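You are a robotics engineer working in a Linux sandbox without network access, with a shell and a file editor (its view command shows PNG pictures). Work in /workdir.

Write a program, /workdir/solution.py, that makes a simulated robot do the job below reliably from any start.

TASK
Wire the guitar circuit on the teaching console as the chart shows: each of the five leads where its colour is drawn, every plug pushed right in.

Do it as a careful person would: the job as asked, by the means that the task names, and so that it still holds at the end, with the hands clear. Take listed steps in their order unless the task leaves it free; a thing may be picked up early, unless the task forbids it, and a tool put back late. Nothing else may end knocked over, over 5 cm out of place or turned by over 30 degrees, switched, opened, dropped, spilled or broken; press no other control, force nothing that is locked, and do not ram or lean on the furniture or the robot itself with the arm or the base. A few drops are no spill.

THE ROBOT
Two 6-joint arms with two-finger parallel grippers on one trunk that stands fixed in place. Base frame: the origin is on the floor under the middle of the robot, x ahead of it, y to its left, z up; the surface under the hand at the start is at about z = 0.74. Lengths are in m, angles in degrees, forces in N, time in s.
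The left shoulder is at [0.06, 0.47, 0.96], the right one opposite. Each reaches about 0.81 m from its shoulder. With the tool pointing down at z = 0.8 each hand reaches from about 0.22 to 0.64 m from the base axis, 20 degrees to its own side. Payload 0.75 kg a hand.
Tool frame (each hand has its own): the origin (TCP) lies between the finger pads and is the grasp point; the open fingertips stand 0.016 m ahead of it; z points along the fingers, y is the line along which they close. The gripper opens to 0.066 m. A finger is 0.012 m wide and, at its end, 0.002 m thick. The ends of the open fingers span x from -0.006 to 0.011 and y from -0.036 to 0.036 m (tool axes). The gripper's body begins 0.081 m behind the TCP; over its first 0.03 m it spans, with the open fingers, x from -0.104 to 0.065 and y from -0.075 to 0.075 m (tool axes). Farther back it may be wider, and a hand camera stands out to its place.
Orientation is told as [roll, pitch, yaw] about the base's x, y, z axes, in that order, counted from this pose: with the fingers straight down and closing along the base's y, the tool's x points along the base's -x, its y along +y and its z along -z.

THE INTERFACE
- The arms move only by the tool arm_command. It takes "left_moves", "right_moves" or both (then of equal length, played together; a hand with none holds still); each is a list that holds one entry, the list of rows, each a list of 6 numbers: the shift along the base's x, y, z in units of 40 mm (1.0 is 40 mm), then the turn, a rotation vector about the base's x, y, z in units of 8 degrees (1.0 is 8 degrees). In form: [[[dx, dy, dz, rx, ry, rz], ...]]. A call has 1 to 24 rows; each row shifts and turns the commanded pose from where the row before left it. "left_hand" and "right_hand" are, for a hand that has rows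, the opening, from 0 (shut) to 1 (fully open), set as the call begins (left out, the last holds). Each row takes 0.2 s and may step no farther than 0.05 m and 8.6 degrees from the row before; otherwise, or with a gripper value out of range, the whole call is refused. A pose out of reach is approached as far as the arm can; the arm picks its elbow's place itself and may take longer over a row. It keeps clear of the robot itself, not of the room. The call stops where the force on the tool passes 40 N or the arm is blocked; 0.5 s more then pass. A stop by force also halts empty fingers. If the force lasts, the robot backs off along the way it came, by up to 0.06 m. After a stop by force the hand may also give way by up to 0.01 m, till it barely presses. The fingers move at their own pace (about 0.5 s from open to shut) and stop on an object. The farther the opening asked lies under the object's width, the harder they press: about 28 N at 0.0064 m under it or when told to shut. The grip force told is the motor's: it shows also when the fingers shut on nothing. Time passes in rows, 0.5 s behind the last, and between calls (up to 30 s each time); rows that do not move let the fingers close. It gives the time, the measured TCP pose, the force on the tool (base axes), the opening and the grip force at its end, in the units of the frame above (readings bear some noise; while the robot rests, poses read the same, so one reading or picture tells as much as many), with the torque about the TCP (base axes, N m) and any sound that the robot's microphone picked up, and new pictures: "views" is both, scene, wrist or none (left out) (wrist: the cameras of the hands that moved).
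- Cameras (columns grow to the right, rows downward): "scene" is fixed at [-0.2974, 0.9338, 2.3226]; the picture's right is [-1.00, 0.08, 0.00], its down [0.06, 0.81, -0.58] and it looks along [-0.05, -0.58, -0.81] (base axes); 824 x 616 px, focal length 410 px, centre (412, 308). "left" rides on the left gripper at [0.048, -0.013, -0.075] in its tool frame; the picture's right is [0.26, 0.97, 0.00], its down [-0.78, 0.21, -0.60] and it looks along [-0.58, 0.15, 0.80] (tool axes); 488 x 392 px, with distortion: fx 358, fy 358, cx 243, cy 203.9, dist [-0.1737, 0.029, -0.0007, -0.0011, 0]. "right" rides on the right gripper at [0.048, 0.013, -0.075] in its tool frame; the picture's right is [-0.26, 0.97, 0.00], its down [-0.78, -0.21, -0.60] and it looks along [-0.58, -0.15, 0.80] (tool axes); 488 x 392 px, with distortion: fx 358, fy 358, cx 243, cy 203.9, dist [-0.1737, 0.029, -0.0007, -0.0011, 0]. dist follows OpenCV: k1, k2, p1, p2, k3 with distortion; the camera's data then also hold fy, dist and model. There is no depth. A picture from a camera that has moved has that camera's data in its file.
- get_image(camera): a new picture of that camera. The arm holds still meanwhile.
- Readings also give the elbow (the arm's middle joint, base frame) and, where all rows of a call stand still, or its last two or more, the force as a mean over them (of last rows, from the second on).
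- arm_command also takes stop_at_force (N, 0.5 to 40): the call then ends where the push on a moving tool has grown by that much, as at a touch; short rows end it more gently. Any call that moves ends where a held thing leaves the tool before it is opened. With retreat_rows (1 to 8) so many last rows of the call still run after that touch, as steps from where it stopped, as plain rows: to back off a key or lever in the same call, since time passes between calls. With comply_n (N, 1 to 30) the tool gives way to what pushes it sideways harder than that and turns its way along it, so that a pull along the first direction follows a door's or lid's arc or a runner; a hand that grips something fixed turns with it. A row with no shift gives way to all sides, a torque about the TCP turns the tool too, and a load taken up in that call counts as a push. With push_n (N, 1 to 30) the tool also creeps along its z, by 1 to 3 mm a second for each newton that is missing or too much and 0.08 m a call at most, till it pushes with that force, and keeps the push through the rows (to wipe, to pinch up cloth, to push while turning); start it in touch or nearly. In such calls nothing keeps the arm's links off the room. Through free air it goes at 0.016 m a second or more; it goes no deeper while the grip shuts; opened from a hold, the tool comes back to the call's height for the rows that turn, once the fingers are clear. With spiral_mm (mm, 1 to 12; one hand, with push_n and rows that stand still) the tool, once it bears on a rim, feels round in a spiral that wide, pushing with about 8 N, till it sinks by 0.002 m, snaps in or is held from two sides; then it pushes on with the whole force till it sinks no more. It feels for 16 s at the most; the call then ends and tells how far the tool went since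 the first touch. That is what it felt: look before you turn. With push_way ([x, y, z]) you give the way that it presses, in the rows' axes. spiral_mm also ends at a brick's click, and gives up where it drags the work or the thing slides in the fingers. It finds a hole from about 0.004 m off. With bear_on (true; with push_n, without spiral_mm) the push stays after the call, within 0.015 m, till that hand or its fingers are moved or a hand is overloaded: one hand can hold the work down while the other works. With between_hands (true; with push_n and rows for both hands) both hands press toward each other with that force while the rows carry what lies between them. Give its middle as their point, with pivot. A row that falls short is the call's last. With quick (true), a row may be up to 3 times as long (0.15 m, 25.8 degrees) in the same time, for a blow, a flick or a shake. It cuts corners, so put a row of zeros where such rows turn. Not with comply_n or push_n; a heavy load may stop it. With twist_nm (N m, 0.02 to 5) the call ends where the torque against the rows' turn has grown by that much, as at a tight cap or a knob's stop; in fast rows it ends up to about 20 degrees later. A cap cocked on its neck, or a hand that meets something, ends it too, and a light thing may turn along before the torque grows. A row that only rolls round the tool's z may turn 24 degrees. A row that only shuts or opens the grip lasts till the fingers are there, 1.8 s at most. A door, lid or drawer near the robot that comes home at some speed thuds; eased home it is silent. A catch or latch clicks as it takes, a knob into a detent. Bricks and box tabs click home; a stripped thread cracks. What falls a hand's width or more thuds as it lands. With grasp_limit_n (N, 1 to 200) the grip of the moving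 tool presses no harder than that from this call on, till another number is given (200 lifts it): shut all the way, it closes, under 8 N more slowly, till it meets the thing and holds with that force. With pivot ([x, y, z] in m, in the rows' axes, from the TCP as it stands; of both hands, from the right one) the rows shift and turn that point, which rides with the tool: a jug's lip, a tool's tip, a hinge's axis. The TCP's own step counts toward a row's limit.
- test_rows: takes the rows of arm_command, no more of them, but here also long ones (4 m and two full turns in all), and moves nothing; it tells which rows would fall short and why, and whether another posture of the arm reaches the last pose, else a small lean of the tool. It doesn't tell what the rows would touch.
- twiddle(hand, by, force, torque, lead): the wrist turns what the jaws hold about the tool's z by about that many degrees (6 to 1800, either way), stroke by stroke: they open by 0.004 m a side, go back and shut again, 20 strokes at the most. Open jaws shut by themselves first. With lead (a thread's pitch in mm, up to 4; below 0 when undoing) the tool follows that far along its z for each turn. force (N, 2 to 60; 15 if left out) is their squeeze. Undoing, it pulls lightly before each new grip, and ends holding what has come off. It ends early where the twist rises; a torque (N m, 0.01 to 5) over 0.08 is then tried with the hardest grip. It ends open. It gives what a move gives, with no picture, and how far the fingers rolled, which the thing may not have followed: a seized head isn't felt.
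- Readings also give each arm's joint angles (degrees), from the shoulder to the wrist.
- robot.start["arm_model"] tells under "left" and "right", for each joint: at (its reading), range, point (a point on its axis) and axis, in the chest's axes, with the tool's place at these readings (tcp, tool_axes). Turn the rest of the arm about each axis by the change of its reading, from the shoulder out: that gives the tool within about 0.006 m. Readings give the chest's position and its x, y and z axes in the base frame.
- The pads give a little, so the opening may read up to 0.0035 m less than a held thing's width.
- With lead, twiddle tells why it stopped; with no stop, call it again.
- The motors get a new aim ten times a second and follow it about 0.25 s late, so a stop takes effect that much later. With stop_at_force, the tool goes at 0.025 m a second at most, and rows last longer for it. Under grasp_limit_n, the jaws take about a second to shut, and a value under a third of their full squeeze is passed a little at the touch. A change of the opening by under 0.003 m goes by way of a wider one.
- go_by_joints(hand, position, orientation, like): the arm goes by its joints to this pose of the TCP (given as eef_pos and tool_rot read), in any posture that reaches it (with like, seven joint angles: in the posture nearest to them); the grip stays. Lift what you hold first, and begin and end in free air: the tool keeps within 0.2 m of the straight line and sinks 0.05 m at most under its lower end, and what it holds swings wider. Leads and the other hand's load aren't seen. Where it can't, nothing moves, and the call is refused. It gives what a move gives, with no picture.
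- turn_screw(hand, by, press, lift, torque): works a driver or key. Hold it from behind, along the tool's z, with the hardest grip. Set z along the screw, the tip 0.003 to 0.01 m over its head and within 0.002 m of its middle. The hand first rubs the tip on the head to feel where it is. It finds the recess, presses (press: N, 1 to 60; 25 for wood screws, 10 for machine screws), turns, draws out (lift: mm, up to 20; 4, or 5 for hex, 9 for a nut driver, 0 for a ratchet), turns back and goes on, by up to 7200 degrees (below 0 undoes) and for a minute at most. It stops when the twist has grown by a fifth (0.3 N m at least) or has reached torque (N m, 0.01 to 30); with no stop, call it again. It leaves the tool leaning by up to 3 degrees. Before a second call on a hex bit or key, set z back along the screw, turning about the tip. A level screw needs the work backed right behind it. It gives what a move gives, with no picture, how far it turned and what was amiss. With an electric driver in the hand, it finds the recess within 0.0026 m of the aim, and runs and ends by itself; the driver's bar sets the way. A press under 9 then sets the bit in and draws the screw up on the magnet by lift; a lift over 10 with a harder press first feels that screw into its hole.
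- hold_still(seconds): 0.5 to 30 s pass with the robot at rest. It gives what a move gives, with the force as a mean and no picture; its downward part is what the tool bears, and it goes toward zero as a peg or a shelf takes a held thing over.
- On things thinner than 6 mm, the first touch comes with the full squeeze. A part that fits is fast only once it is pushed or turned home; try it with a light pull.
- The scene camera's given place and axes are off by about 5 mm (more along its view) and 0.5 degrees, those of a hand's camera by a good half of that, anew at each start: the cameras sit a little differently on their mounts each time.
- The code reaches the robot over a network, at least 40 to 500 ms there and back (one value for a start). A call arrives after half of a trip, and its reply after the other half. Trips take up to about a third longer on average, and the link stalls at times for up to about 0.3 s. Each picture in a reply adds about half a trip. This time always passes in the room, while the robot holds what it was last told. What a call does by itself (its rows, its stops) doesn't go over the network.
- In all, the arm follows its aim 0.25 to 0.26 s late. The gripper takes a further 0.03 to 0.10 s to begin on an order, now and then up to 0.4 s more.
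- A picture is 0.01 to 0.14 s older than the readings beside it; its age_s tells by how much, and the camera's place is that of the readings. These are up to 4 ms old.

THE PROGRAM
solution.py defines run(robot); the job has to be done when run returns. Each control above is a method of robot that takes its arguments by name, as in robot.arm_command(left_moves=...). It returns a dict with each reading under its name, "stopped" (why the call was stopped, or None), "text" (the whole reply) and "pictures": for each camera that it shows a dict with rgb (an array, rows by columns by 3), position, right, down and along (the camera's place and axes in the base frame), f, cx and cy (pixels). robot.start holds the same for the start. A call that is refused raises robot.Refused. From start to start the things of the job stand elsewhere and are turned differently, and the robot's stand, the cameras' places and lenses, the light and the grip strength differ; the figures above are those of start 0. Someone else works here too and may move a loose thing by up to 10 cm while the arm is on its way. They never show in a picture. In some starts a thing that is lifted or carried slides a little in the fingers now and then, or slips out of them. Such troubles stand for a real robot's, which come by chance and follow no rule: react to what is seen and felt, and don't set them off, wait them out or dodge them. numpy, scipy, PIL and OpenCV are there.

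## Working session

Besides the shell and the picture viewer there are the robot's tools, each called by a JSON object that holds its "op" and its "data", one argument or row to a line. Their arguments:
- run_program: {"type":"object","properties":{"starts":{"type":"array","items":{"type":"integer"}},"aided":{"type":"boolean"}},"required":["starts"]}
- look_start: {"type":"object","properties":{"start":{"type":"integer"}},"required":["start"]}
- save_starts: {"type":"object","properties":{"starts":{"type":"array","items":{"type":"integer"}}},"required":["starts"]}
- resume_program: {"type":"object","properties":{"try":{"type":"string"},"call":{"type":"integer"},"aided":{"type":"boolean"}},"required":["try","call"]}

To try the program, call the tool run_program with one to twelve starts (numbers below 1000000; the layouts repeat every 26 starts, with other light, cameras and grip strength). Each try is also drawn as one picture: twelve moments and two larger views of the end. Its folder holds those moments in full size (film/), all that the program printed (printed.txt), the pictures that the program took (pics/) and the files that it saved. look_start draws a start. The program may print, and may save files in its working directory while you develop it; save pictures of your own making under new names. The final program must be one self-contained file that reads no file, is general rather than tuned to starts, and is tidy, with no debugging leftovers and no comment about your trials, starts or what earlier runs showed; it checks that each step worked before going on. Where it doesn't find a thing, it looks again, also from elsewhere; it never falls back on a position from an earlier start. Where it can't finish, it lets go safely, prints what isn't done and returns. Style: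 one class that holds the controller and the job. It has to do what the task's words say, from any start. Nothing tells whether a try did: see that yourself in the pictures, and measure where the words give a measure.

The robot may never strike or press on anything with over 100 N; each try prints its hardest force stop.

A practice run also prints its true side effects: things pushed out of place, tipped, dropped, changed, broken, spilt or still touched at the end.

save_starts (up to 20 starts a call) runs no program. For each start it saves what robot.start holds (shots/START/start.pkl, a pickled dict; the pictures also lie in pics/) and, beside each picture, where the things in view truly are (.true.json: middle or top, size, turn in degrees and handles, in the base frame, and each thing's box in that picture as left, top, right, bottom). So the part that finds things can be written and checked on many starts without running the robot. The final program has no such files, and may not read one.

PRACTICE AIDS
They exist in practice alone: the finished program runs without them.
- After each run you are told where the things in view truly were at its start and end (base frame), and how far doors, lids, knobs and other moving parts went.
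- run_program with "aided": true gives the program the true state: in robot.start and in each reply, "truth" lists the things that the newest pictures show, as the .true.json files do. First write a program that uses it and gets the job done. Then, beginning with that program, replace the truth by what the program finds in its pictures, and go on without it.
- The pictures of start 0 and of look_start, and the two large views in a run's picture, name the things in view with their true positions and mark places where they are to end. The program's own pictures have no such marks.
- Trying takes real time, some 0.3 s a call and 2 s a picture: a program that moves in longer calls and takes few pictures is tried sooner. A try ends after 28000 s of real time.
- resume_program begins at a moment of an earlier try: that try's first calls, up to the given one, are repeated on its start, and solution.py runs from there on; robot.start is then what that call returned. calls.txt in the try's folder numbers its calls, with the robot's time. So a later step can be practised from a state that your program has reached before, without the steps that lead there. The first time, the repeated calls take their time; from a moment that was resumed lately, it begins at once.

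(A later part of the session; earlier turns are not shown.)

```bash
cd /workdir; wc -l src/*.py dev/*.py; cat src/a_geometry.py src/b_console.py
```

```text
   231 src/a_geometry.py
   254 src/b_console.py
   238 src/c_plugs.py
    59 src/d_chart.py
    92 src/e_plans.py
   189 src/m_controller.py
   317 src/n_job.py
    21 dev/c1.py
     7 dev/c2.py
    81 dev/c3.py
    11 dev/c4.py
    12 dev/cam.py
    12 dev/ch.py
    21 dev/common.py
    24 dev/cs.py
    22 dev/e1.py
    25 dev/e2.py
    17 dev/e3.py
    18 dev/e4.py
    10 dev/f1.py
    45 dev/f2.py
    21 dev/h1.py
     7 dev/h2.py
    21 dev/h3.py
    17 dev/h4.py
    26 dev/h5.py
    21 dev/h6.py
    30 dev/h7.py
    19 dev/j1.py
     7 dev/jq.py
     7 dev/jq2.py
    14 dev/k1.py
    12 dev/k2.py
    13 dev/k3.py
    24 dev/kin.py
    22 dev/lg.py
    33 dev/lib0.py
    50 dev/lib1.py
    24 dev/logw.py
    18 dev/mont.py
    15 dev/p1.py
    14 dev/p2.py
    11 dev/p3.py
    13 dev/plot.py
    25 dev/r1.py
    19 dev/s1.py
    19 dev/s2.py
    17 dev/s3.py
    23 dev/s4.py
     8 dev/s5.py
    17 dev/sh.py
    18 dev/show.py
    24 dev/t1.py
    15 dev/t2.py
    18 dev/t3.py
    13 dev/t4.py
    18 dev/t5.py
     8 dev/tr.py
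    13 dev/v1.py
    16 dev/v2.py
    22 dev/v3.py
  2438 total
"""Wire the guitar circuit on the teaching console as its chart shows.

All seeing and planning is done in the console's frame: the origin lies on the bench under the
middle of the socket face, x points into the console, y to the left, z up.  The arms' readings
are a few millimetres and degrees off, so each wrist picture is aligned with a drawing of the
socket face, which tells where that hand truly is.
"""
from collections import Counter
from functools import lru_cache
from itertools import product
from types import SimpleNamespace as Record

import cv2
import numpy as np
from scipy import ndimage
from scipy.spatial.transform import Rotation

MM = 0.001
DEG = np.pi / 180
BENCH_Z = 0.74
EX, EY, EZ = np.eye(3)

# The arms.
SIDE = {"left": 1, "right": -1}
JOINTS = [0, 1, 3, 4, 5, 6]
TOOL_DOWN = np.diag([-1.0, 1.0, -1.0])
FULL_OPENING = 0.066
# Half of the dead band that friction gives each joint.
JOINT_PLAY = np.array([0.09, 1.1, 0.35, 0.03, 0.15, 0.03]) * DEG
# How far a joint's true angle may lie from its reading, and how that wanders over a radian of travel.
JOINT_DOUBT = np.array([1, 1, 1, 2.5, 2, 2.5]) * DEG
JOINT_DRIFT = np.array([0.2, 0.25, 0.35, 0.5, 0.5, 0.5]) * DEG
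PICTURE_NOISE = np.diag([0.1 * DEG] * 3 + [0.0002] * 3) ** 2
WORK_POSTURE = np.array([50, 45, 78, 25, 35, 70]) * DEG
MOST_ROWS = 24
# The fingers lean forward so that the arms reach the console and the camera sees the socket.
LEAN = 30 * DEG
# Outline of a finger in the tool frame, y counted outward from its pad: down the front edge,
# across the end, up the back and round the root.
FINGER = np.array([[-22.4, 5.5, -45], [-1.6, 0, 16.3], [8.1, 0, 16.3], [8.2, 1.2, 16.3],
                   [18.4, 24.6, -34.6], [18.4, 60, -34.6], [0, 60, -52], [0, 5.6, -50]]) * MM

PAD = np.array([3.3, 0, 10.5]) * MM

# The console's face: the label over each socket, and the sockets that share a printed frame.
LABELS = ["OUT", "OUT", "N", "B", "OUT", "IN", "OUT", "IN", "OUT", "IN"]
FRAMES = [(0, 0), (1, 1), (2, 4), (5, 6), (7, 8), (9, 9)]
SOCKET_PITCH = 0.055
SOCKET_Z = 0.033
SOCKETS = np.array([[0, (4.5 - i) * SOCKET_PITCH, SOCKET_Z] for i in range(10)])
CONSOLE_HALF = 0.3025
CONSOLE_TOP = 0.064

# A plug's own frame: x runs along it to the pin's tip, the origin is the barrel's middle.
BARREL_HALF = 0.014
PLUG_RADIUS = 0.0065
TIP_X = 0.044
TAIL_X = -0.024
PIN_LENGTH = TIP_X - BARREL_HALF
CABLE_LENGTH = 0.38

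# The left hand's places; the right hand's mirror them.  Lookouts are x, y, z, heading and lean.
PARKING = np.array([0.27, 0.36, 0.99])
BENCH_LOOKOUTS = [(-0.25, 0.15, 0.30, -14, 20), (-0.30, 0.27, 0.30, 0, 10), (-0.22, 0.05, 0.25, -20, 12)]
CHART_LOOKOUTS = [(-0.16, 0.07, 0.27, -14, 66), (-0.20, 0.10, 0.25, -25, 66), (-0.20, 0.07, 0.27, 0, 60)]
SOCKET_LOOKOUTS = [(-0.10, 0.19, 0.16, -8, 22), (-0.10, 0.07, 0.16, -12, 22)]
GRASP_OPENING = 0.026
CARRY_Z = 0.058


# ---------------------------------------------------------------- geometry

def turn(vector):
    """Rotation matrix of a rotation vector."""
    return cv2.Rodrigues(np.asarray(vector, float))[0]


def turn_between(start, end):
    """Rotation vector that takes one orientation to another."""
    return Rotation.from_matrix(end @ start.T).as_rotvec()


def length(vector):
    return np.linalg.norm(vector, axis=-1)


def unit(vector):
    return vector / np.maximum(length(vector), 1e-12)[..., None]


def grid(xs, ys, zs):
    """Points of a plane: the first varying coordinate runs down the rows."""
    return np.stack(np.meshgrid(xs, ys, zs, indexing="ij"), -1).squeeze()


def forward(model, q):
    """Tool position, tool axes and Jacobian of an arm at the joint angles q."""
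    rot, shift, axes, points = np.eye(3), np.zeros(3), [], []
    for axis, point, angle in zip(model.axes, model.points, q - model.q0):
        axes.append(rot @ axis)
        points.append(rot @ point + shift)
        step = turn(axis * angle)
        shift, rot = shift + rot @ (point - step @ point), rot @ step
    pos, axes = rot @ model.pos + shift, np.array(axes)
    return pos, rot @ model.rot, np.vstack([np.cross(axes, pos - np.array(points)).T, axes.T])


def inverse(model, pos, rot, q):
    """Joint angles near q that reach the pose, and whether they do."""
    for _ in range(30):
        at, axes, jacobian = forward(model, q)
        error = np.r_[pos - at, turn_between(axes, rot)]
        if np.abs(error).max() < 1e-5:
            return q, True
        step = np.linalg.solve(jacobian.T @ jacobian + 1e-6 * np.eye(6), jacobian.T @ error)
        q = np.clip(q + step * min(1, 0.3 / np.abs(step).max()), *model.limits.T)
    return q, False


def project(view, points):
    """Pixels at which a view shows the points."""
    local = (points - view.pos) @ view.rot
    depth = np.maximum(local[..., 2], 1e-3)
    x, y = local[..., 0] / depth, local[..., 1] / depth
    k1, k2, p1, p2, k3 = view.dist
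    r2 = np.minimum(x * x + y * y, 2.0)
    gain = 1 + r2 * (k1 + r2 * (k2 + r2 * k3))
    bent = np.stack([x * gain + 2 * p1 * x * y + p2 * (r2 + 2 * x * x),
                     y * gain + 2 * p2 * x * y + p1 * (r2 + 2 * y * y)], -1)
    return bent * view.focal + view.centre


def rays(view, pixels):
    """Directions in which the pixels look."""
    ideal = ((np.asarray(pixels, float) - view.centre) / view.focal).reshape(-1, 1, 2)
    flat = cv2.undistortPointsIter(ideal, np.eye(3), view.dist, None, None, (3, 20, 1e-9))[:, 0]
    return (np.c_[flat, np.ones(len(flat))] @ view.rot.T).reshape(*np.shape(pixels)[:-1], 3)


def on_level(view, pixels, z):
    """Points at height z that the pixels show."""
    ways = rays(view, pixels)
    return view.pos + ways * ((z - view.pos[2]) / np.minimum(ways[..., 2:], -1e-3))


def sample(image, pixels, outside=0):
    """Values of an image at an array of pixel positions."""
    flat = np.asarray(pixels, np.float32)
    flat = flat.reshape(-1, flat.shape[-2], 2)
    values = cv2.remap(image, flat, None, cv2.INTER_LINEAR, borderValue=(outside,) * 4)
    return values.reshape(*np.shape(pixels)[:-1], *image.shape[2:])


def blur(image, sigma):
    return cv2.GaussianBlur(image, (0, 0), sigma)


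def disc(radius):
    size = 2 * max(int(round(radius)), 1) + 1
    return cv2.getStructuringElement(cv2.MORPH_ELLIPSE, (size, size))


def moved(view, twist, pivot):
    """The view after a small turn about the pivot and a shift."""
    rot = turn(twist[:3])
    return Record(**{**vars(view), "rot": rot @ view.rot,
                     "pos": pivot + rot @ (view.pos - pivot) + twist[3:]})


def pixel_jacobian(view, points, pivot):
    """How the points' pixels change as the points turn about the pivot and shift."""
    here = project(view, points)
    slopes = np.stack([project(view, points + 1e-5 * axis) - here for axis in np.eye(3)], -1) / 1e-5
    return here, np.concatenate([np.cross((points - pivot)[:, None], slopes), slopes], -1)


def nearest_edges(image, pixels, normals, reach, falling=False):
    """Offsets along the normals to the strongest nearby edge, and that edge's strength."""
    steps = np.arange(-reach - 1, reach + 1.01, 0.25)
    profile = sample(image, pixels[:, None] + steps[:, None] * normals[:, None])
    change = (profile[:, :-4] - profile[:, 4:]).reshape(len(pixels), len(steps) - 4, -1)
    change = length(np.maximum(change, 0) if falling else change)
    offsets = steps[2:-2]
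    best = np.argmax(change * (1 - 0.4 * (offsets / reach) ** 2), axis=1)
    near = np.abs(offsets - offsets[best, None]) <= 1
    strength = change[np.arange(len(best)), best]
    weights = near * np.maximum(change - 0.7 * strength[:, None], 0) + 1e-9
    return weights @ offsets / weights.sum(1), strength


# ---------------------------------------------------------------- the hand in its own picture

def finger_outlines(opening):
    return [FINGER * [1, side, 1] + [0, side * opening / 2, 0] for side in (1, -1)]


def finger_mask(view, opening):
    """Pixels that the fingers cover; the view is given in the tool frame."""
    mask = np.zeros(view.rgb.shape[:2], np.uint8)
    for corners in finger_outlines(opening):
        edges = np.linspace(corners, np.roll(corners, -1, 0), 12, axis=1).reshape(-1, 3)
        cv2.fillPoly(mask, [project(view, edges).round().astype(np.int32)], 1)
    return cv2.dilate(mask, disc(3)) > 0


def fit_mount(view, opening):
    """The camera's true place in the tool frame, from the fingers' edges, and the share found."""
    points, ways = [], []
    for root, front, back, outer, heel, *_ in finger_outlines(opening):
        for start, end, shares in ((front, root, np.linspace(0.03, 0.25, 12)),
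                                   (front, back, np.linspace(0.2, 0.8, 8)),
                                   (outer, heel, np.linspace(0.05, 0.37, 14))):
            points += [start + share * (end - start) for share in shares]
            ways += [unit(end - start) * MM] * len(shares)
    points, ways = np.array(points), np.array(ways)
    dark = blur(np.clip(view.rgb.max(-1), 35, 110).astype(np.float32), 0.7)
    shift = np.zeros(6)
    for reach in (24, 16, 10, 6, 4, 3, 2):
        trial = moved(view, shift, np.zeros(3))
        pixels, slopes = pixel_jacobian(trial, points, np.zeros(3))
        normals = unit(project(trial, points + ways) - pixels)[:, ::-1] * [1, -1]
        offsets, strength = nearest_edges(dark, pixels, normals, reach)
        rows = -np.einsum("ni,nij->nj", normals, slopes[..., 3:])
        step = np.zeros(3)
        for _ in range(5):
            weights = (strength > 12) / (1 + ((offsets - rows @ step) * 4 / reach) ** 2)
            step = np.linalg.solve(rows.T * weights @ rows + np.eye(3) / 0.004 ** 2,
                                   rows.T * weights @ offsets - shift[3:] / 0.004 ** 2)
        shift[3:] += step
    return view.pos + shift[3:], np.mean((strength > 12) & (np.abs(offsets) < 1))


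# ---------------------------------------------------------------- the console

FACE_STEP = 0.0005
FACE_POINTS = grid(0, np.arange(620, -621, -1) * FACE_STEP,
                   np.arange(140, -9, -1) * FACE_STEP).swapaxes(0, 1)


def arc(u, v, radius_u, radius_v, start=0, end=360):
    angles = np.linspace(start, end, 24) * DEG
    return list(zip(u + radius_u * np.cos(angles), v + radius_v * np.sin(angles)))


def label_strokes(label):
    """A label's pen strokes, in millimetres to the right of and above its socket."""
    low, high = 12.0, 23.0

    def stem(u):
        return [(u, low - 2), (u, high + 2)]

    def letter_n(u):
        return [stem(u), [(u + 0.4, high - 0.3), (u + 6.9, low + 0.3)], stem(u + 7.3)]

    letter_u = [(-2.75, high + 2), *arc(0.9, 16.15, 3.65, 3.35, 180, 360), (4.55, high + 2)]
    return {"OUT": [arc(-11.15, 17.5, 4.4, 4.7), letter_u,
                    [(7.95, 22.15), (15.45, 22.15)], [(11.65, 22.15), (11.65, low - 2)]],
            "IN": [stem(-6.05), *letter_n(-1.65)],
            "N": letter_n(-4.1),
            "B": [stem(-3.9), [(-3.9, 22.15), *arc(0.7, 19.95, 2.4, 2.2, 90, -90), (-3.9, 17.75)],
                  [(-3.9, 17.55), *arc(0.9, 15.2, 2.8, 2.35, 90, -90), (-3.9, 12.85)]]}[label]


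@lru_cache
def face_drawing():
    """The light marks of the socket face, sampled at FACE_POINTS."""
    fine = 5
    image = np.zeros(np.multiply(FACE_POINTS.shape[:2], fine), np.uint8)
    scale = fine * MM / FACE_STEP

    def place(socket, points):
        corner = (FACE_POINTS[0, 0] - SOCKETS[socket])[1:] / MM
        return (corner + np.multiply(points, [1, -1])) * scale + (fine - 1) / 2

    def draw(socket, points, width, shade):
        line = (place(socket, points) * 16).round().astype(np.int32)
        cv2.polylines(image, [line], False, shade, round(width * scale), cv2.LINE_8, 4)

    for socket, label in enumerate(LABELS):
        for stroke in label_strokes(label):
            draw(socket, stroke, 2.0, 255)
    top, bottom = place(0, [(0, 23.15), (0, 11.85)])[:, 1].round().astype(int)
    image[:top] = image[bottom + 1:] = 0
    for first, last in FRAMES:
        left, right = -20.7, 20.9 + (last - first) * SOCKET_PITCH / MM
        corners = [(right, 21.6), (left, 21.6), (left, -21.8), (right, -21.8)]
        outline = sum((arc(*corner, 5, 5, 90 * i, 90 * i + 90) for i, corner in enumerate(corners)), [])
        draw(first, outline + outline[:1], 0.7, 255)
    for socket in range(len(SOCKETS)):
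        for radius, shade in ((7.25, 215), (3.85, 0)):
            centre = (place(socket, (0, 0)) * 16).round().astype(int)
            cv2.circle(image, tuple(centre), round(radius * scale * 16), shade, -1, cv2.LINE_8, 4)
    return cv2.resize(image, FACE_POINTS.shape[1::-1], interpolation=cv2.INTER_AREA) / np.float32(255)


def face_picture(view, hidden):
    """The face's light marks seen square on and where they are in sight; None if too few are."""
    in_sight = (~hidden).astype(np.float32)
    columns = np.flatnonzero(sample(in_sight, project(view, FACE_POINTS[10::20, ::10])).max(0) > 0.5)
    if len(columns) < 2:
        return None
    span = slice(max(10 * columns[0] - 40, 0), 10 * columns[-1] + 40)
    points = FACE_POINTS[:, span]
    pixels = project(view, points)
    grey = sample(view.rgb.min(-1).astype(np.float32), pixels)
    marks = cv2.morphologyEx(blur(grey, 0.6), cv2.MORPH_TOPHAT, np.ones((23, 23), np.uint8))
    inside = (np.abs(points[..., 1]) < 0.285) & (np.abs(points[..., 2] - SOCKET_Z) < 0.029)
    seen = (sample(in_sight, pixels) > 0.99) & inside
    if (face_drawing()[:, span] * seen).sum() * (FACE_STEP / MM) ** 2 < 60:
        return None
    return Record(marks=marks, seen=seen, points=points, span=span)


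def match_sockets(face, view, reach):
    """The sockets found within reach of where the view expects them, with their pixels."""
    margin = round(reach / FACE_STEP)
    marks = np.pad(blur(face.marks * face.seen, 1.5), margin + 40)
    seen = np.pad(face.seen, margin + 40)
    drawing = blur(face_drawing(), 2.0)
    matches = []
    for socket in SOCKETS:
        col, row = ((FACE_POINTS[0, 0] - socket)[1:] / FACE_STEP).round().astype(int)
        if not face.span.start <= col < face.span.start + face.seen.shape[1]:
            continue
        patch = drawing[row - 52:row + 22, col - 38:col + 39]
        top, left = row - 12, col - face.span.start + 2
        window = np.s_[top:top + 74 + 2 * margin, left:left + 77 + 2 * margin]
        _, score, _, (right, down) = cv2.minMaxLoc(cv2.matchTemplate(marks[window], patch, cv2.TM_CCOEFF_NORMED))
        if score > 0.62 and np.average(seen[window][down:down + 74, right:right + 77], weights=patch) > 0.6:
            shift = np.array([0, right - margin, down - margin]) * FACE_STEP
            matches.append((socket, project(view, socket - shift)))
    return matches


def match_whole(face, view, reach):
    """A point of the face with its pixel, from shifting all that is in sight over the drawing."""
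    margin = round(reach / FACE_STEP)
    drawing, seen = np.pad(blur(face_drawing(), 2.0)[:, face.span], margin), face.seen.astype(np.float32)
    marks = blur(face.marks, 1.5) * seen
    overlap = cv2.matchTemplate(drawing, marks, cv2.TM_CCORR)
    right, down = cv2.minMaxLoc(overlap / np.sqrt(cv2.matchTemplate(drawing ** 2, seen, cv2.TM_CCORR) + 20))[3]
    middle = np.average(face.points[face.seen], axis=0, weights=marks[face.seen] ** 2 + 1)
    return [(middle - np.array([0, right - margin, down - margin]) * FACE_STEP, project(view, middle))]


def fit_points(view, points, pixels, pivot, spread, noise=1.0):
    """The twist of the camera, held in by its spread, that puts the points on their pixels."""
    twist = np.zeros(6)
    for scale in (100, 30, 10, 5, 3, 3):
        here, slopes = pixel_jacobian(moved(view, twist, pivot), points, pivot + twist[3:])
        errors = pixels - here
        weights = np.repeat(1 / (1 + (length(errors) / scale / noise) ** 2), 2) / noise ** 2
        rows, prior = -slopes.reshape(-1, 6), np.linalg.inv(spread)
        twist += np.linalg.solve(rows.T * weights @ rows + prior,
                                 rows.T * weights @ errors.ravel() - prior @ twist)
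    return twist


def face_likeness(face):
    """Correlation of a face picture with the drawing."""
    pair = np.cov(blur(face.marks, 1.5)[face.seen], blur(face_drawing()[:, face.span], 2.0)[face.seen])
    return pair[0, 1] / np.sqrt(pair[0, 0] * pair[1, 1] + 1e-9)


def face_equations(view, face, pivot, sigma):
    """Normal equations for the camera twist that lays the picture's marks on the drawing's."""
    seen = face.seen.astype(np.float32)
    middle = face.points[face.seen].mean(0)
    pixel_size = MM / length(project(view, middle + np.eye(3)[1:] * MM) - project(view, middle))
    softness = np.hypot(0.9 * pixel_size / FACE_STEP, 0.6)
    drawing = cv2.GaussianBlur(face_drawing()[:, face.span], (0, 0), softness[0], sigmaY=softness[1])
    drawing, marks = blur(drawing, sigma), blur(face.marks, sigma)
    trust = np.clip(4 * blur(seen, 1.5 * sigma) - 3, 0, 1) * seen

    # Shadows dim the marks, so their brightness is fitted place by place.
    def mean(image):
        return cv2.boxFilter(image * trust, -1, (41, 41)) / (cv2.boxFilter(trust, -1, (41, 41)) + 1e-3)

    marks, plain = marks - mean(marks), drawing - mean(drawing)
    overall = max((marks * plain * trust).sum() / ((plain * plain * trust).sum() + 1e-6), 5)
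    gain = (mean(marks * plain) + 0.002 * overall) / (mean(plain * plain) + 0.002)
    errors = marks / np.clip(gain, 0.5 * overall, 1.6 * overall) - plain
    weights = trust / (1 + blur(errors * errors, 3) / 0.09 ** 2) ** 2
    down, right = np.gradient(drawing, FACE_STEP)
    used = (weights > 0.02) & (np.hypot(down, right) > 8)
    points, sight = face.points[used], face.points[used] - view.pos
    slopes = -np.c_[np.zeros(used.sum()), right[used], down[used]]
    slopes[:, 0] = -(slopes * sight).sum(1) / sight[:, 0]
    rows = np.c_[np.cross(points - pivot, slopes), slopes]
    weights = weights[used] / (0.25 ** 2 * (sigma ** 2 + softness.prod()) * 4)
    return rows.T * weights @ rows, rows.T * weights @ errors[used]


def align_face(view, hidden, pivot, spread):
    """Twist of the camera that fits the socket face, and its new spread; None if none fits."""
    face, prior = face_picture(view, hidden), np.linalg.inv(spread)
    if face is None:
        return None
    distance = length(SOCKETS - view.pos).min()
    doubt = np.sqrt(np.trace(spread[:3, :3])) * distance + np.sqrt(np.trace(spread[3:, 3:]))
    reach = np.clip(2 * doubt, 0.008, 0.022)
    points, pixels = map(np.array, zip(*match_sockets(face, view, reach) or match_whole(face, view, reach)))
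    twist = fit_points(view, points, pixels, pivot, spread, noise=1.5)
    for sigma in (4, 3, 2, 1.5, 1.5, 1, 1, 1):
        trial = moved(view, twist, pivot)
        face = face_picture(trial, hidden)
        if face is None:
            return None
        information, pull = face_equations(trial, face, pivot + twist[3:], sigma)
        twist += np.linalg.solve(information + prior, pull - prior @ twist)
    likeness = face_likeness(face)
    if likeness < 0.7 or twist @ prior @ twist > 150:
        return None
    return Record(twist=twist, spread=np.linalg.inv(information + prior), likeness=likeness)


def ring_row(view, hidden):
    """Pixels of the longest row of socket rings and their steps along it; the view is in base axes."""
    step, best = 0.0007, ([], [])
    heights = np.arange(0.12, -0.06, -step) + BENCH_Z
    for ahead in (0.48, 0.55, 0.63):
        points = grid(ahead, np.arange(0.45, -0.45, -step) + view.pos[1], heights).swapaxes(0, 1)
        pixels = project(view, points)
        grey = sample(view.rgb.min(-1).astype(np.float32), pixels)
        radius = np.hypot(*np.mgrid[-15:16, -15:16]) * step / MM
        ring = blur((np.abs(radius - 5.5) < 1.7).astype(np.float32), 1.2)
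        scores = np.pad(cv2.matchTemplate(grey, ring, cv2.TM_CCOEFF_NORMED), 15)
        scores *= (sample((~hidden).astype(np.float32), pixels) > 0.9) & (blur(grey, 4) > 15)
        peaks = (scores > 0.8) & (scores == ndimage.maximum_filter(scores, 21))
        spots, quality = points[peaks], scores[peaks]
        for first, second in product(spots, spots):
            pitch = second - first
            if not (0.04 < -pitch[1] < 0.075 and abs(pitch[2]) < 0.012):
                continue
            steps = (spots - first) @ pitch / (pitch @ pitch)
            aside = length(spots - first - steps[:, None] * pitch)
            fits = (aside < 0.003) & (np.abs(steps - steps.round()) < 0.2) & (np.abs(steps) < 5)
            if quality[fits].sum() > sum(best[0]):
                best = quality[fits], (pixels[peaks][fits], steps[fits].round().astype(int))
    return best[1] if len(best[0]) >= 2 else None


def find_console(view, hidden, expected=None):
    """The same view in the console's frame, from a view in base axes; None if that is unclear.

    Expected is about where the camera is in the console's frame, if that is known.
    """
    row = ring_row(view, hidden)
    if row is None:
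        return None
    pixels, steps = row
    steps = steps - steps.min()
    if steps.max() >= len(SOCKETS):
        return None
    origin = on_level(view, pixels, BENCH_Z + SOCKET_Z).mean(0) - SOCKETS[steps].mean(0)
    guess = moved(view, np.r_[0, 0, 0, -origin], view.pos)
    spread = np.diag([4 * DEG, 4 * DEG, 20 * DEG, 0.1, 0.1, 0.012]) ** 2
    guess = moved(guess, fit_points(guess, SOCKETS[steps], pixels, guess.pos, spread), guess.pos)
    spread = np.diag([2 * DEG] * 3 + [0.008] * 3) ** 2
    ranked = []
    for first in range(len(SOCKETS) - steps.max()):
        trial = moved(guess, np.r_[0, 0, 0, SOCKETS[first] - SOCKETS[0]], guess.pos)
        if expected is not None and abs(trial.pos - expected)[1] > 0.09:
            continue
        fit = align_face(trial, hidden, trial.pos, spread)
        if fit:
            trial = moved(trial, fit.twist, trial.pos)
            ranked.append((fit.likeness - 0.5 * dark_beyond_ends(trial, hidden), trial))
    ranked.sort(key=lambda entry: -entry[0])
    if not ranked or ranked[0][0] < 0.72 or (len(ranked) > 1 and ranked[0][0] - ranked[1][0] < 0.06):
        return None
    return ranked[0][1]


def dark_beyond_ends(view, hidden):
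    """How far the places of the wooden end caps fail to look like wood, from 0 to 1."""
    worst = 0.0
    for side in (1, -1):
        pixels = project(view, grid(0, side * np.linspace(0.297, 0.300, 3), np.linspace(0.015, 0.05, 8)))
        seen = sample((~hidden).astype(np.float32), pixels) > 0.9
        red, _, blue = sample(view.rgb.astype(np.float32), pixels)[seen].T
        if seen.sum() > 8:
            worst = max(worst, np.mean(red < 1.4 * blue))
    return worst
```

```bash
cd /workdir; cat src/c_plugs.py src/d_chart.py src/e_plans.py
```

```text
# ---------------------------------------------------------------- the plugs

# Each lead's tint: the logarithms of red over green and blue over green, less those of the bench.
TINTS = {"red": (1.0, 0.12), "yellow": (0.09, -1.0), "blue": (-0.55, 0.8), "green": (-0.77, -0.37),
         "white": (-0.08, 0.2)}


def section(x, half_width, corner):
    """Points round a rounded square across a plug; the measures are in millimetres."""
    angles = (np.linspace(0, 90, 5) + np.arange(0, 360, 90)[:, None]).ravel() * DEG
    centres = np.repeat([[1, 1], [-1, 1], [-1, -1], [1, -1]], 5, axis=0) * (half_width - corner)
    return np.c_[np.full(20, x), centres + corner * np.c_[np.cos(angles), np.sin(angles)]] * MM


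# A plug's convex parts from tail to tip.
CABLE, SLEEVE, BARREL, PIN = range(4)
PLUG_PARTS = [np.vstack([section(*measures) for measures in part]) for part in (
    [(-33, 3.0, 3.0), (-24, 2.4, 2.4)],
    [(-24, 3.0, 3.0), (-14, 4.3, 4.3)],
    [(-14, 6.0, 2.3), (-13.5, 6.5, 2.8), (13.5, 6.5, 2.8), (14, 6.0, 2.3)],
    [(14, 3.2, 3.2), (41.9, 3.2, 3.2), (43.4, 2.2, 2.2), (44, 0.4, 0.4)])]
# Places along a plug where its cable shows the lead's colour, and where its pin does not.
ENDS = np.array([[-28, -32, -36], [28, 32, 36]]) * MM


def ramp(values, start, end):
    return np.clip((values - start) / (end - start), 0, 1).astype(np.float32)


def log_colours(rgb):
    """Red over green, blue over green and brightness, as logarithms."""
    red, green, blue = np.moveaxis(np.log(rgb + np.float32(6)), -1, 0)
    return np.stack([red - green, blue - green, (red + green + blue) / 3], -1)


def colour_maps(view):
    """How much each pixel looks like each lead, or black, judged against the bench."""
    rgb = blur(view.rgb.astype(np.float32), 0.7)
    pixels = np.stack(np.meshgrid(np.arange(4, rgb.shape[1], 8), np.arange(4, rgb.shape[0], 8)), -1)
    x, y, _ = np.moveaxis(on_level(view, pixels, 0), -1, 0)
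    on_bench = (x < -0.005) & (x > -0.42) & (y > -0.28) & (y < 0.45) & ~view.hidden[4::8, 4::8]
    bench = np.median(rgb[4::8, 4::8][on_bench if on_bench.sum() > 30 else ~view.hidden[4::8, 4::8]], axis=0)
    logs = log_colours(rgb) - log_colours(bench)
    maps = {"rgb": rgb, "black": ramp(rgb.max(-1) / bench.max(), 0.7, 0.22)}
    for colour, tint in TINTS.items():
        tint = np.float32(tint)
        share = logs[..., :2] @ tint / (tint @ tint)
        aside = length(logs[..., :2] - share[..., None] * tint)
        if colour == "white":
            maps[colour] = (ramp(share, 0.25, 0.75) * ramp(share, 2.4, 1.8) * ramp(aside, 0.16, 0.09)
                            * ramp(logs[..., 2], -0.7, -0.15))
        else:
            low, high = (0.55, 0.8) if colour == "blue" else (0.2, 0.7)
            maps[colour] = (ramp(share, low, high) * ramp(aside - 0.25 * share * length(tint), 0.2, 0.08)
                            * ramp(logs[..., 2], -2.0, -1.6))
            maps["black"] *= 1 - maps[colour]
    return maps


def plug_hulls(view, plug):
    """For each part of a plug: the points outside the console that outline it, and their pixels."""
    hulls = []
    for part in PLUG_PARTS:
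        points = plug.pos + part @ plug.rot.T
        points[:, 0] = np.minimum(points[:, 0], 0.001)
        pixels = project(view, points).astype(np.float32)
        order = cv2.convexHull(pixels, returnPoints=False)[:, 0]
        hulls.append((points[order], pixels[order]))
    return hulls


def plug_mask(view, plugs, margin):
    """Pixels that the plugs cover, widened by a margin."""
    mask = np.zeros(view.rgb.shape[:2], np.uint8)
    for plug in plugs:
        if (plug.pos - view.pos) @ view.rot[:, 2] > 0.04:
            for _, pixels in plug_hulls(view, plug):
                cv2.fillConvexPoly(mask, pixels.round().astype(np.int32), 1)
    return cv2.dilate(mask, disc(margin)) > 0


def plug_outline(view, plug):
    """The visible outline of sleeve, barrel and pin: points, outward normals and part numbers."""
    hulls = plug_hulls(view, plug)
    from_behind = (plug.pos - view.pos) @ plug.rot[:, 0] > 0
    points, normals, parts = [], [], []
    for part, count in ((SLEEVE, 28), (BARREL, 56), (PIN, 36)):
        corners, pixels = (np.vstack([each, each[:1]]) for each in hulls[part])
        sides = np.diff(pixels, axis=0)
        way = np.r_[0, np.cumsum(length(sides))]
        stations = (np.arange(count) + 0.5) * way[-1] / count
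        side = np.searchsorted(way, stations) - 1
        share = ((stations - way[side]) / length(sides[side]))[:, None]
        spots = pixels[side] + share * sides[side]
        visible = np.ones(count, bool)
        for other in {part - 1 if from_behind else part + 1, CABLE} & set(range(4)):
            visible &= [cv2.pointPolygonTest(hulls[other][1], tuple(spot), True) < -0.7 for spot in spots]
        points.append((corners[side] + share * (corners[side + 1] - corners[side]))[visible])
        normals.append((unit(sides[side])[:, ::-1] * [1, -1])[visible])
        parts += [part] * visible.sum()
    return np.vstack(points), np.vstack(normals), np.array(parts)


def outline_contrast(view, maps, plug, shifts=np.zeros((1, 2))):
    """How well barrel and sleeve stand out along the outline, for each shift of it in pixels."""
    points, normals, parts = plug_outline(view, plug)
    pixels = project(view, points) + shifts[:, None]
    step = normals * max(1.5, 0.0015 * view.focal[0] / length(plug.pos - view.pos))
    in_sight = sample((~view.hidden).astype(np.float32), pixels - step)
    scores = []
    for part, image in ((BARREL, maps[plug.colour]), (SLEEVE, maps["black"])):
        contrast = (sample(image, pixels - step) - sample(image, pixels + step, outside=1)) * in_sight
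        scores.append(contrast[:, parts == part].sum(1) / max((parts == part).sum(), 6))
    return scores


def search_plug(view, maps, trials, reach):
    """The trial plug that fits best when shifted by up to reach, with that shift in pixels."""
    reach = reach * view.focal[0] / length(trials[0].pos - view.pos)
    shifts = np.array(list(product(np.linspace(-reach, reach, 15), repeat=2)))
    scores = np.array([np.dot([1, 0.7], outline_contrast(view, maps, trial, shifts)) for trial in trials])
    best, shift = np.unravel_index(scores.argmax(), scores.shape)
    return trials[best], shifts[shift]


def fit_plug(view, maps, guess, spread, start=None):
    """The plug moved onto its edges in the picture; spread tells how it may turn and shift."""
    start = start or guess
    twist = np.r_[turn_between(guess.rot, start.rot), start.pos - guess.pos]
    prior, in_sight = np.linalg.inv(spread), (~view.hidden).astype(np.float32)
    scale = view.focal[0] * MM / length(guess.pos - view.pos)
    for reach in np.maximum(scale * np.array([2.5, 2, 1.5, 1, 0.7, 0.7]), 2):
        plug = moved(guess, twist, guess.pos)
        points, normals, parts = plug_outline(view, plug)
        pixels, slopes = pixel_jacobian(view, points, plug.pos)
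        offsets, trust = np.zeros((2, len(points)))
        for part, name, least in ((BARREL, plug.colour, 0.1), (SLEEVE, "black", 0.1), (PIN, "rgb", 14)):
            own = parts == part
            if own.any():
                offsets[own], strength = nearest_edges(maps[name], pixels[own], normals[own], reach,
                                                       falling=part != PIN)
                trust[own] = ramp(strength, 0.5 * least, 1.5 * least)
        trust *= sample(in_sight, pixels + normals * offsets[:, None]) > 0.99
        rows, step = np.einsum("ni,nij->nj", normals, slopes), np.zeros(6)
        for _ in range(4):
            weights = trust / (1 + ((offsets - rows @ step) * 3 / reach) ** 2) / 1.2 ** 2
            information = rows.T * weights @ rows + prior
            step = np.linalg.solve(information, rows.T * weights @ offsets - prior @ twist)
        twist += step
    plug = moved(guess, twist, guess.pos)
    plug.spread = np.linalg.inv(information)
    plug.barrel, plug.sleeve = (score[0] for score in outline_contrast(view, maps, plug))
    cable, pin = sample(maps[plug.colour], project(view, plug.pos + ENDS[..., None] * plug.rot[:, 0])).mean(1)
    plug.score = plug.barrel + plug.sleeve + 0.5 * (cable - pin)
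    return plug


def own_spread(rot, degrees, millimetres):
    """Spread of a twist whose sizes are given about and along a thing's own axes."""
    axes = np.kron(np.eye(2), rot)
    return axes @ np.diag(np.r_[np.multiply(degrees, DEG), np.multiply(millimetres, MM)] ** 2) @ axes.T


def lying_plug(colour, x, y, heading):
    return Record(colour=colour, pos=np.array([x, y, PLUG_RADIUS]), rot=turn(heading * EZ))


def heading_of(plug):
    return np.arctan2(plug.rot[1, 0], plug.rot[0, 0])


def socketed_plug(colour, socket, roll=0.0, short=0.0):
    return Record(colour=colour, pos=SOCKETS[socket] - (BARREL_HALF + short) * EX, rot=turn(roll * EX))


def tip_of(plug):
    return plug.pos + TIP_X * plug.rot[:, 0]


def loose_plugs(view, maps, colours=tuple(TINTS), around=(-0.22, 0), reach=(0.22, 0.55)):
    """The plugs that lie on the bench within reach of a place."""
    step = 0.0015
    points = grid(*(np.arange(middle - half, middle + half, step) for middle, half in zip(around, reach)),
                  PLUG_RADIUS)
    pixels = project(view, points)
    usable = (sample((~view.hidden).astype(np.float32), pixels) * (points[..., 0] < -0.004)
              * (length(points - view.pos) < min(0.62, 4.5 * view.pos[2])))
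    found = []
    for colour in colours:
        tinted = sample(maps[colour], pixels)
        filled = blur(cv2.blur(tinted * usable.astype(np.float32), (9, 9)) - cv2.blur(tinted, (31, 31)), 2)
        peaks = np.argwhere((filled > 0.3) & (filled == ndimage.maximum_filter(filled, 13)))
        for row, col in sorted(peaks, key=lambda peak: -filled[tuple(peak)])[:12]:
            trials = [lying_plug(colour, *points[row, col, :2], heading * DEG) for heading in range(0, 360, 20)]
            plug, shift = search_plug(view, maps, trials, 0.008)
            place = on_level(view, project(view, plug.pos) + shift, PLUG_RADIUS)[:2]
            for heading in heading_of(plug) + np.array([0, np.pi]):
                plug = lying_plug(colour, *place, heading)
                plug = fit_plug(view, maps, plug, own_spread(plug.rot, (3, 1, 15), (4, 4, 0.3)))
                if plug.barrel > 0.42 and plug.sleeve > 0.2:
                    found.append(plug)
    return distinct(found)


def distinct(plugs):
    """The plugs, best seen first, less those that are only a second sighting of another."""
    kept = []
    for plug in sorted(plugs, key=lambda plug: -plug.score):
        if all(length(plug.pos - other.pos) > (0.017 if other.colour == plug.colour else 0.008)
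               for other in kept):
            kept.append(plug)
    return kept


def refound(view, maps, plug, pitches, reach, spread):
    """A plug that has shifted by up to reach or pitched by one of these degrees, found again."""
    trials = [moved(plug, np.r_[plug.rot[:, 1] * pitch * DEG, 0, 0, 0], plug.pos) for pitch in pitches]
    start, shift = search_plug(view, maps, trials, reach)
    slopes = pixel_jacobian(view, plug.pos[None], plug.pos)[1][0, :, 3:]
    gain = spread[3:, 3:] @ slopes.T @ np.linalg.inv(slopes @ spread[3:, 3:] @ slopes.T + np.eye(2))
    start.pos = start.pos + gain @ shift
    return fit_plug(view, maps, start, spread)


def plug_in_socket(view, maps, colour, socket):
    """The plug of this colour that sticks in a socket, however far; None if there is none."""
    trials = [socketed_plug(colour, socket, roll * DEG, short * MM)
              for roll in (-30, 0, 30) for short in range(0, 25, 2)]
    start = max(trials, key=lambda trial: np.dot([1, 0.7], outline_contrast(view, maps, trial))[0])
    plug = fit_plug(view, maps, start, own_spread(start.rot, (10, 1.5, 1), (3, 0.7, 0.7)))
    return plug if plug.barrel > 0.4 and plug.sleeve > 0.2 else None


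def in_plain_sight(view, plug):
    pixels = project(view, plug.pos + np.outer([TAIL_X, 0, BARREL_HALF], plug.rot[:, 0]))
    return sample((~view.hidden).astype(np.float32), pixels).min() > 0.99 and length(plug.pos - view.pos) < 0.5


# ---------------------------------------------------------------- the chart

def straightened(view):
    """The picture free of lens distortion, and the pixels of it that show the room."""
    rows, cols = np.mgrid[-40:view.rgb.shape[0] + 40, -60:view.rgb.shape[1] + 60]
    ways = np.dstack([(np.dstack([cols, rows]) - view.centre) / view.focal, np.ones(rows.shape)])
    pixels = project(view, view.pos + ways @ view.rot.T)
    return (sample(view.rgb.astype(np.float32), pixels),
            sample((~view.hidden).astype(np.float32), pixels) > 0.99)


def chart_strips(view, rgb, in_sight):
    """Corners of the long dark strips in a picture, clockwise from the top left as the room stands."""
    logs = log_colours(blur(rgb, 0.7))
    paper = blur(cv2.dilate(blur(logs[..., 2], 3), np.ones((61, 61), np.uint8)), 5)
    lit = in_sight & (logs[..., 2] > paper - 0.2)
    tint = length(logs[..., :2] - np.median(logs[lit, :2], axis=0))
    dark = ((logs[..., 2] < paper - 0.5) & (tint < 0.5) & in_sight).astype(np.uint8)
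    dark = cv2.morphologyEx(dark, cv2.MORPH_OPEN, disc(1))
    for gap in (3, 4, 2):
        solid = cv2.morphologyEx(dark, cv2.MORPH_CLOSE, disc(gap))
        holes, _ = ndimage.label(solid == 0)
        solid[np.bincount(holes.ravel())[holes] < 250] = 1
        for size in (4, 6):
            thick = cv2.morphologyEx(solid, cv2.MORPH_OPEN, disc(size))
            for outline in cv2.findContours(thick, cv2.RETR_EXTERNAL, cv2.CHAIN_APPROX_NONE)[0]:
                sides = sorted(cv2.minAreaRect(outline)[1])
                if sides[1] > 130 and 3 * sides[0] < sides[1] < 9 * sides[0]:
                    corners = cv2.approxPolyN(cv2.convexHull(outline).astype(np.float32), 4).reshape(4, 2)
                    left, up = ((corners - corners.mean(0)) @ view.rot[1:, :2].T).T
                    yield corners[np.argsort(-np.arctan2(up, -left))]


def read_chart(view):
    """For each colour the two sockets that the chart joins with it; None if it cannot be read."""
    rgb, in_sight = straightened(view)
    cell = 30
    flat = np.float32([[0, 0], [10, 0], [10, 2], [0, 2]]) * cell
    for corners in chart_strips(view, rgb, in_sight):
        warp = cv2.getPerspectiveTransform(corners, flat)
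        drawn = cv2.warpPerspective(rgb, warp, (10 * cell, 3 * cell))
        # Each drawn lead leaves the strip's lower edge straight under its socket.
        band = np.median(log_colours(drawn[2 * cell + 3:2 * cell + 10]), axis=0)
        band -= np.median(band, axis=0)
        colours = [line_colour(band[i * cell + 4:(i + 1) * cell - 4]) for i in range(10)]
        if all(colours.count(colour) == 2 for colour in TINTS):
            return {colour: [i for i, each in enumerate(colours) if each == colour] for colour in TINTS}
    return None


def line_colour(profile):
    """The colour of the line that crosses a stretch of paper, given as log colours against it."""
    tint = profile[length(profile[:, :2]).argmax(), :2]
    if length(tint) < 0.17:
        return "white" if profile[:, 2].min() < -0.06 else None
    return max(TINTS.keys() - {"white"},
               key=lambda colour: unit(np.subtract(TINTS[colour], TINTS["white"])) @ tint)


# ---------------------------------------------------------------- grasps and their order

def tool_axes(heading=0.0, lean=LEAN, roll=0.0):
    """Tool axes with the fingers leaning forward along a heading, rolled about that heading."""
    return turn(heading * EZ) @ turn(roll * EX) @ turn(-lean * EY) @ TOOL_DOWN


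def grasp_pose(plug, grasp, back=0.0, up=0.0):
    """The tool's pose for taking a plug by the barrel, or a pose so far behind and above that."""
    heading = heading_of(plug) + grasp.skew
    rot = tool_axes(heading, grasp.lean, grasp.roll)
    upright = tool_axes(0, grasp.lean)
    height = 0.001 - PLUG_RADIUS - (FINGER[1:4] @ upright[2]).min()
    offset = [-0.0016 - PAD @ upright[0] - back, 0, height + up]
    return plug.pos + grasp.along * plug.rot[:, 0] + rot @ upright.T @ offset, rot


def plain_grasp(**changes):
    return Record(**{"skew": 0.0, "lean": LEAN, "roll": 0.0, "along": 0.0, "opening": GRASP_OPENING, **changes})


def squared(plug):
    """A plug, given in the tool frame, as the flat pads hold it: in the middle and square to them."""
    along = unit(plug.rot[:, 0] * [1, 0, 1])
    across = EY * np.sign(plug.rot[1, 1])
    return Record(colour=plug.colour, pos=plug.pos * [1, 0, 1], rot=np.c_[along, across, np.cross(along, across)])


def hand_points(opening):
    """Points along the edges of the fingers and the gripper's body, in the tool frame."""
    fingers = np.vstack([np.minimum(corners * [1, side, 1], [1, opening / 2 + 0.042, 1]) * [1, side, 1]
                         for side, corners in zip((1, -1), finger_outlines(opening))]).reshape(2, -1, 3)
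    body = np.array([[-104, -75, -81], [-104, 75, -81], [65, 75, -81], [65, -75, -81]]) * MM
    return np.vstack([np.linspace(corners, np.roll(corners, -1, 0), 12).reshape(-1, 3)
                      for corners in (*fingers, body)])


def gap_to_plug(points, plug):
    """The least distance of the points from a plug's axis."""
    local = (points - plug.pos) @ plug.rot
    local[:, 0] -= np.clip(local[:, 0], TAIL_X, TIP_X)
    return length(local).min()


def cable_between(first, second):
    """About where a lead's cable runs, seen from above, given its two plugs."""
    share = np.linspace(0, 1, 80)[:, None]
    weights = np.hstack([(1 - share) ** 3, 3 * share * (1 - share) ** 2, 3 * share ** 2 * (1 - share), share ** 3])
    for handle in np.arange(0.03, 0.35, 0.01):
        curve = weights @ [(plug.pos + (TAIL_X - reach) * plug.rot[:, 0])[:2]
                           for plug, reach in ((first, 0), (first, handle), (second, handle), (second, 0))]
        if length(np.diff(curve, axis=0)).sum() > CABLE_LENGTH:
            break
    return curve


def covering(ends, plug):
    """How much the cable of the lead with these ends is in the way of grasping a plug, from 0 to 1."""
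    if len(ends) < 2:
        return 0.0
    curve = cable_between(*ends)[12 * (plug is ends[0]):80 - 12 * (plug is ends[1])]
    return float(ramp(length(curve - plug.pos[:2]).min(), 0.04, 0.01))


def best_order(loose, seated, efforts):
    """The move to make first so that few cables come to lie over plugs that are still to be taken.

    A move is a loose plug's number and a socket; efforts tells what each costs by itself.
    """
    @lru_cache(None)
    def covered(colour, moves):
        sockets = dict(moves)
        ends = [socketed_plug(colour, sockets[i]) if i in sockets else plug
                for i, plug in enumerate(loose) if plug.colour == colour]
        ends += [plug for plug in seated if plug.colour == colour]
        return np.array([covering(ends, plug) for plug in loose])

    @lru_cache(None)
    def rest(done):
        cover = sum(covered(colour, moves) for colour, moves in zip(TINTS, done)).tolist()
        choices = []
        for lead, moves in enumerate(done):
            for move in options[lead]:
                if all(move[0] != number and move[1] != socket for number, socket in moves):
                    after = (*done[:lead], tuple(sorted(moves + (move,))), *done[lead + 1:])
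                    choices.append((efforts[move] + cover[move[0]] + 0.98 * rest(after)[0], move))
        return min(choices, default=(0, None))

    options = [[move for move in efforts if loose[move[0]].colour == colour] for colour in TINTS]
    return rest(((),) * len(TINTS))[1]
```

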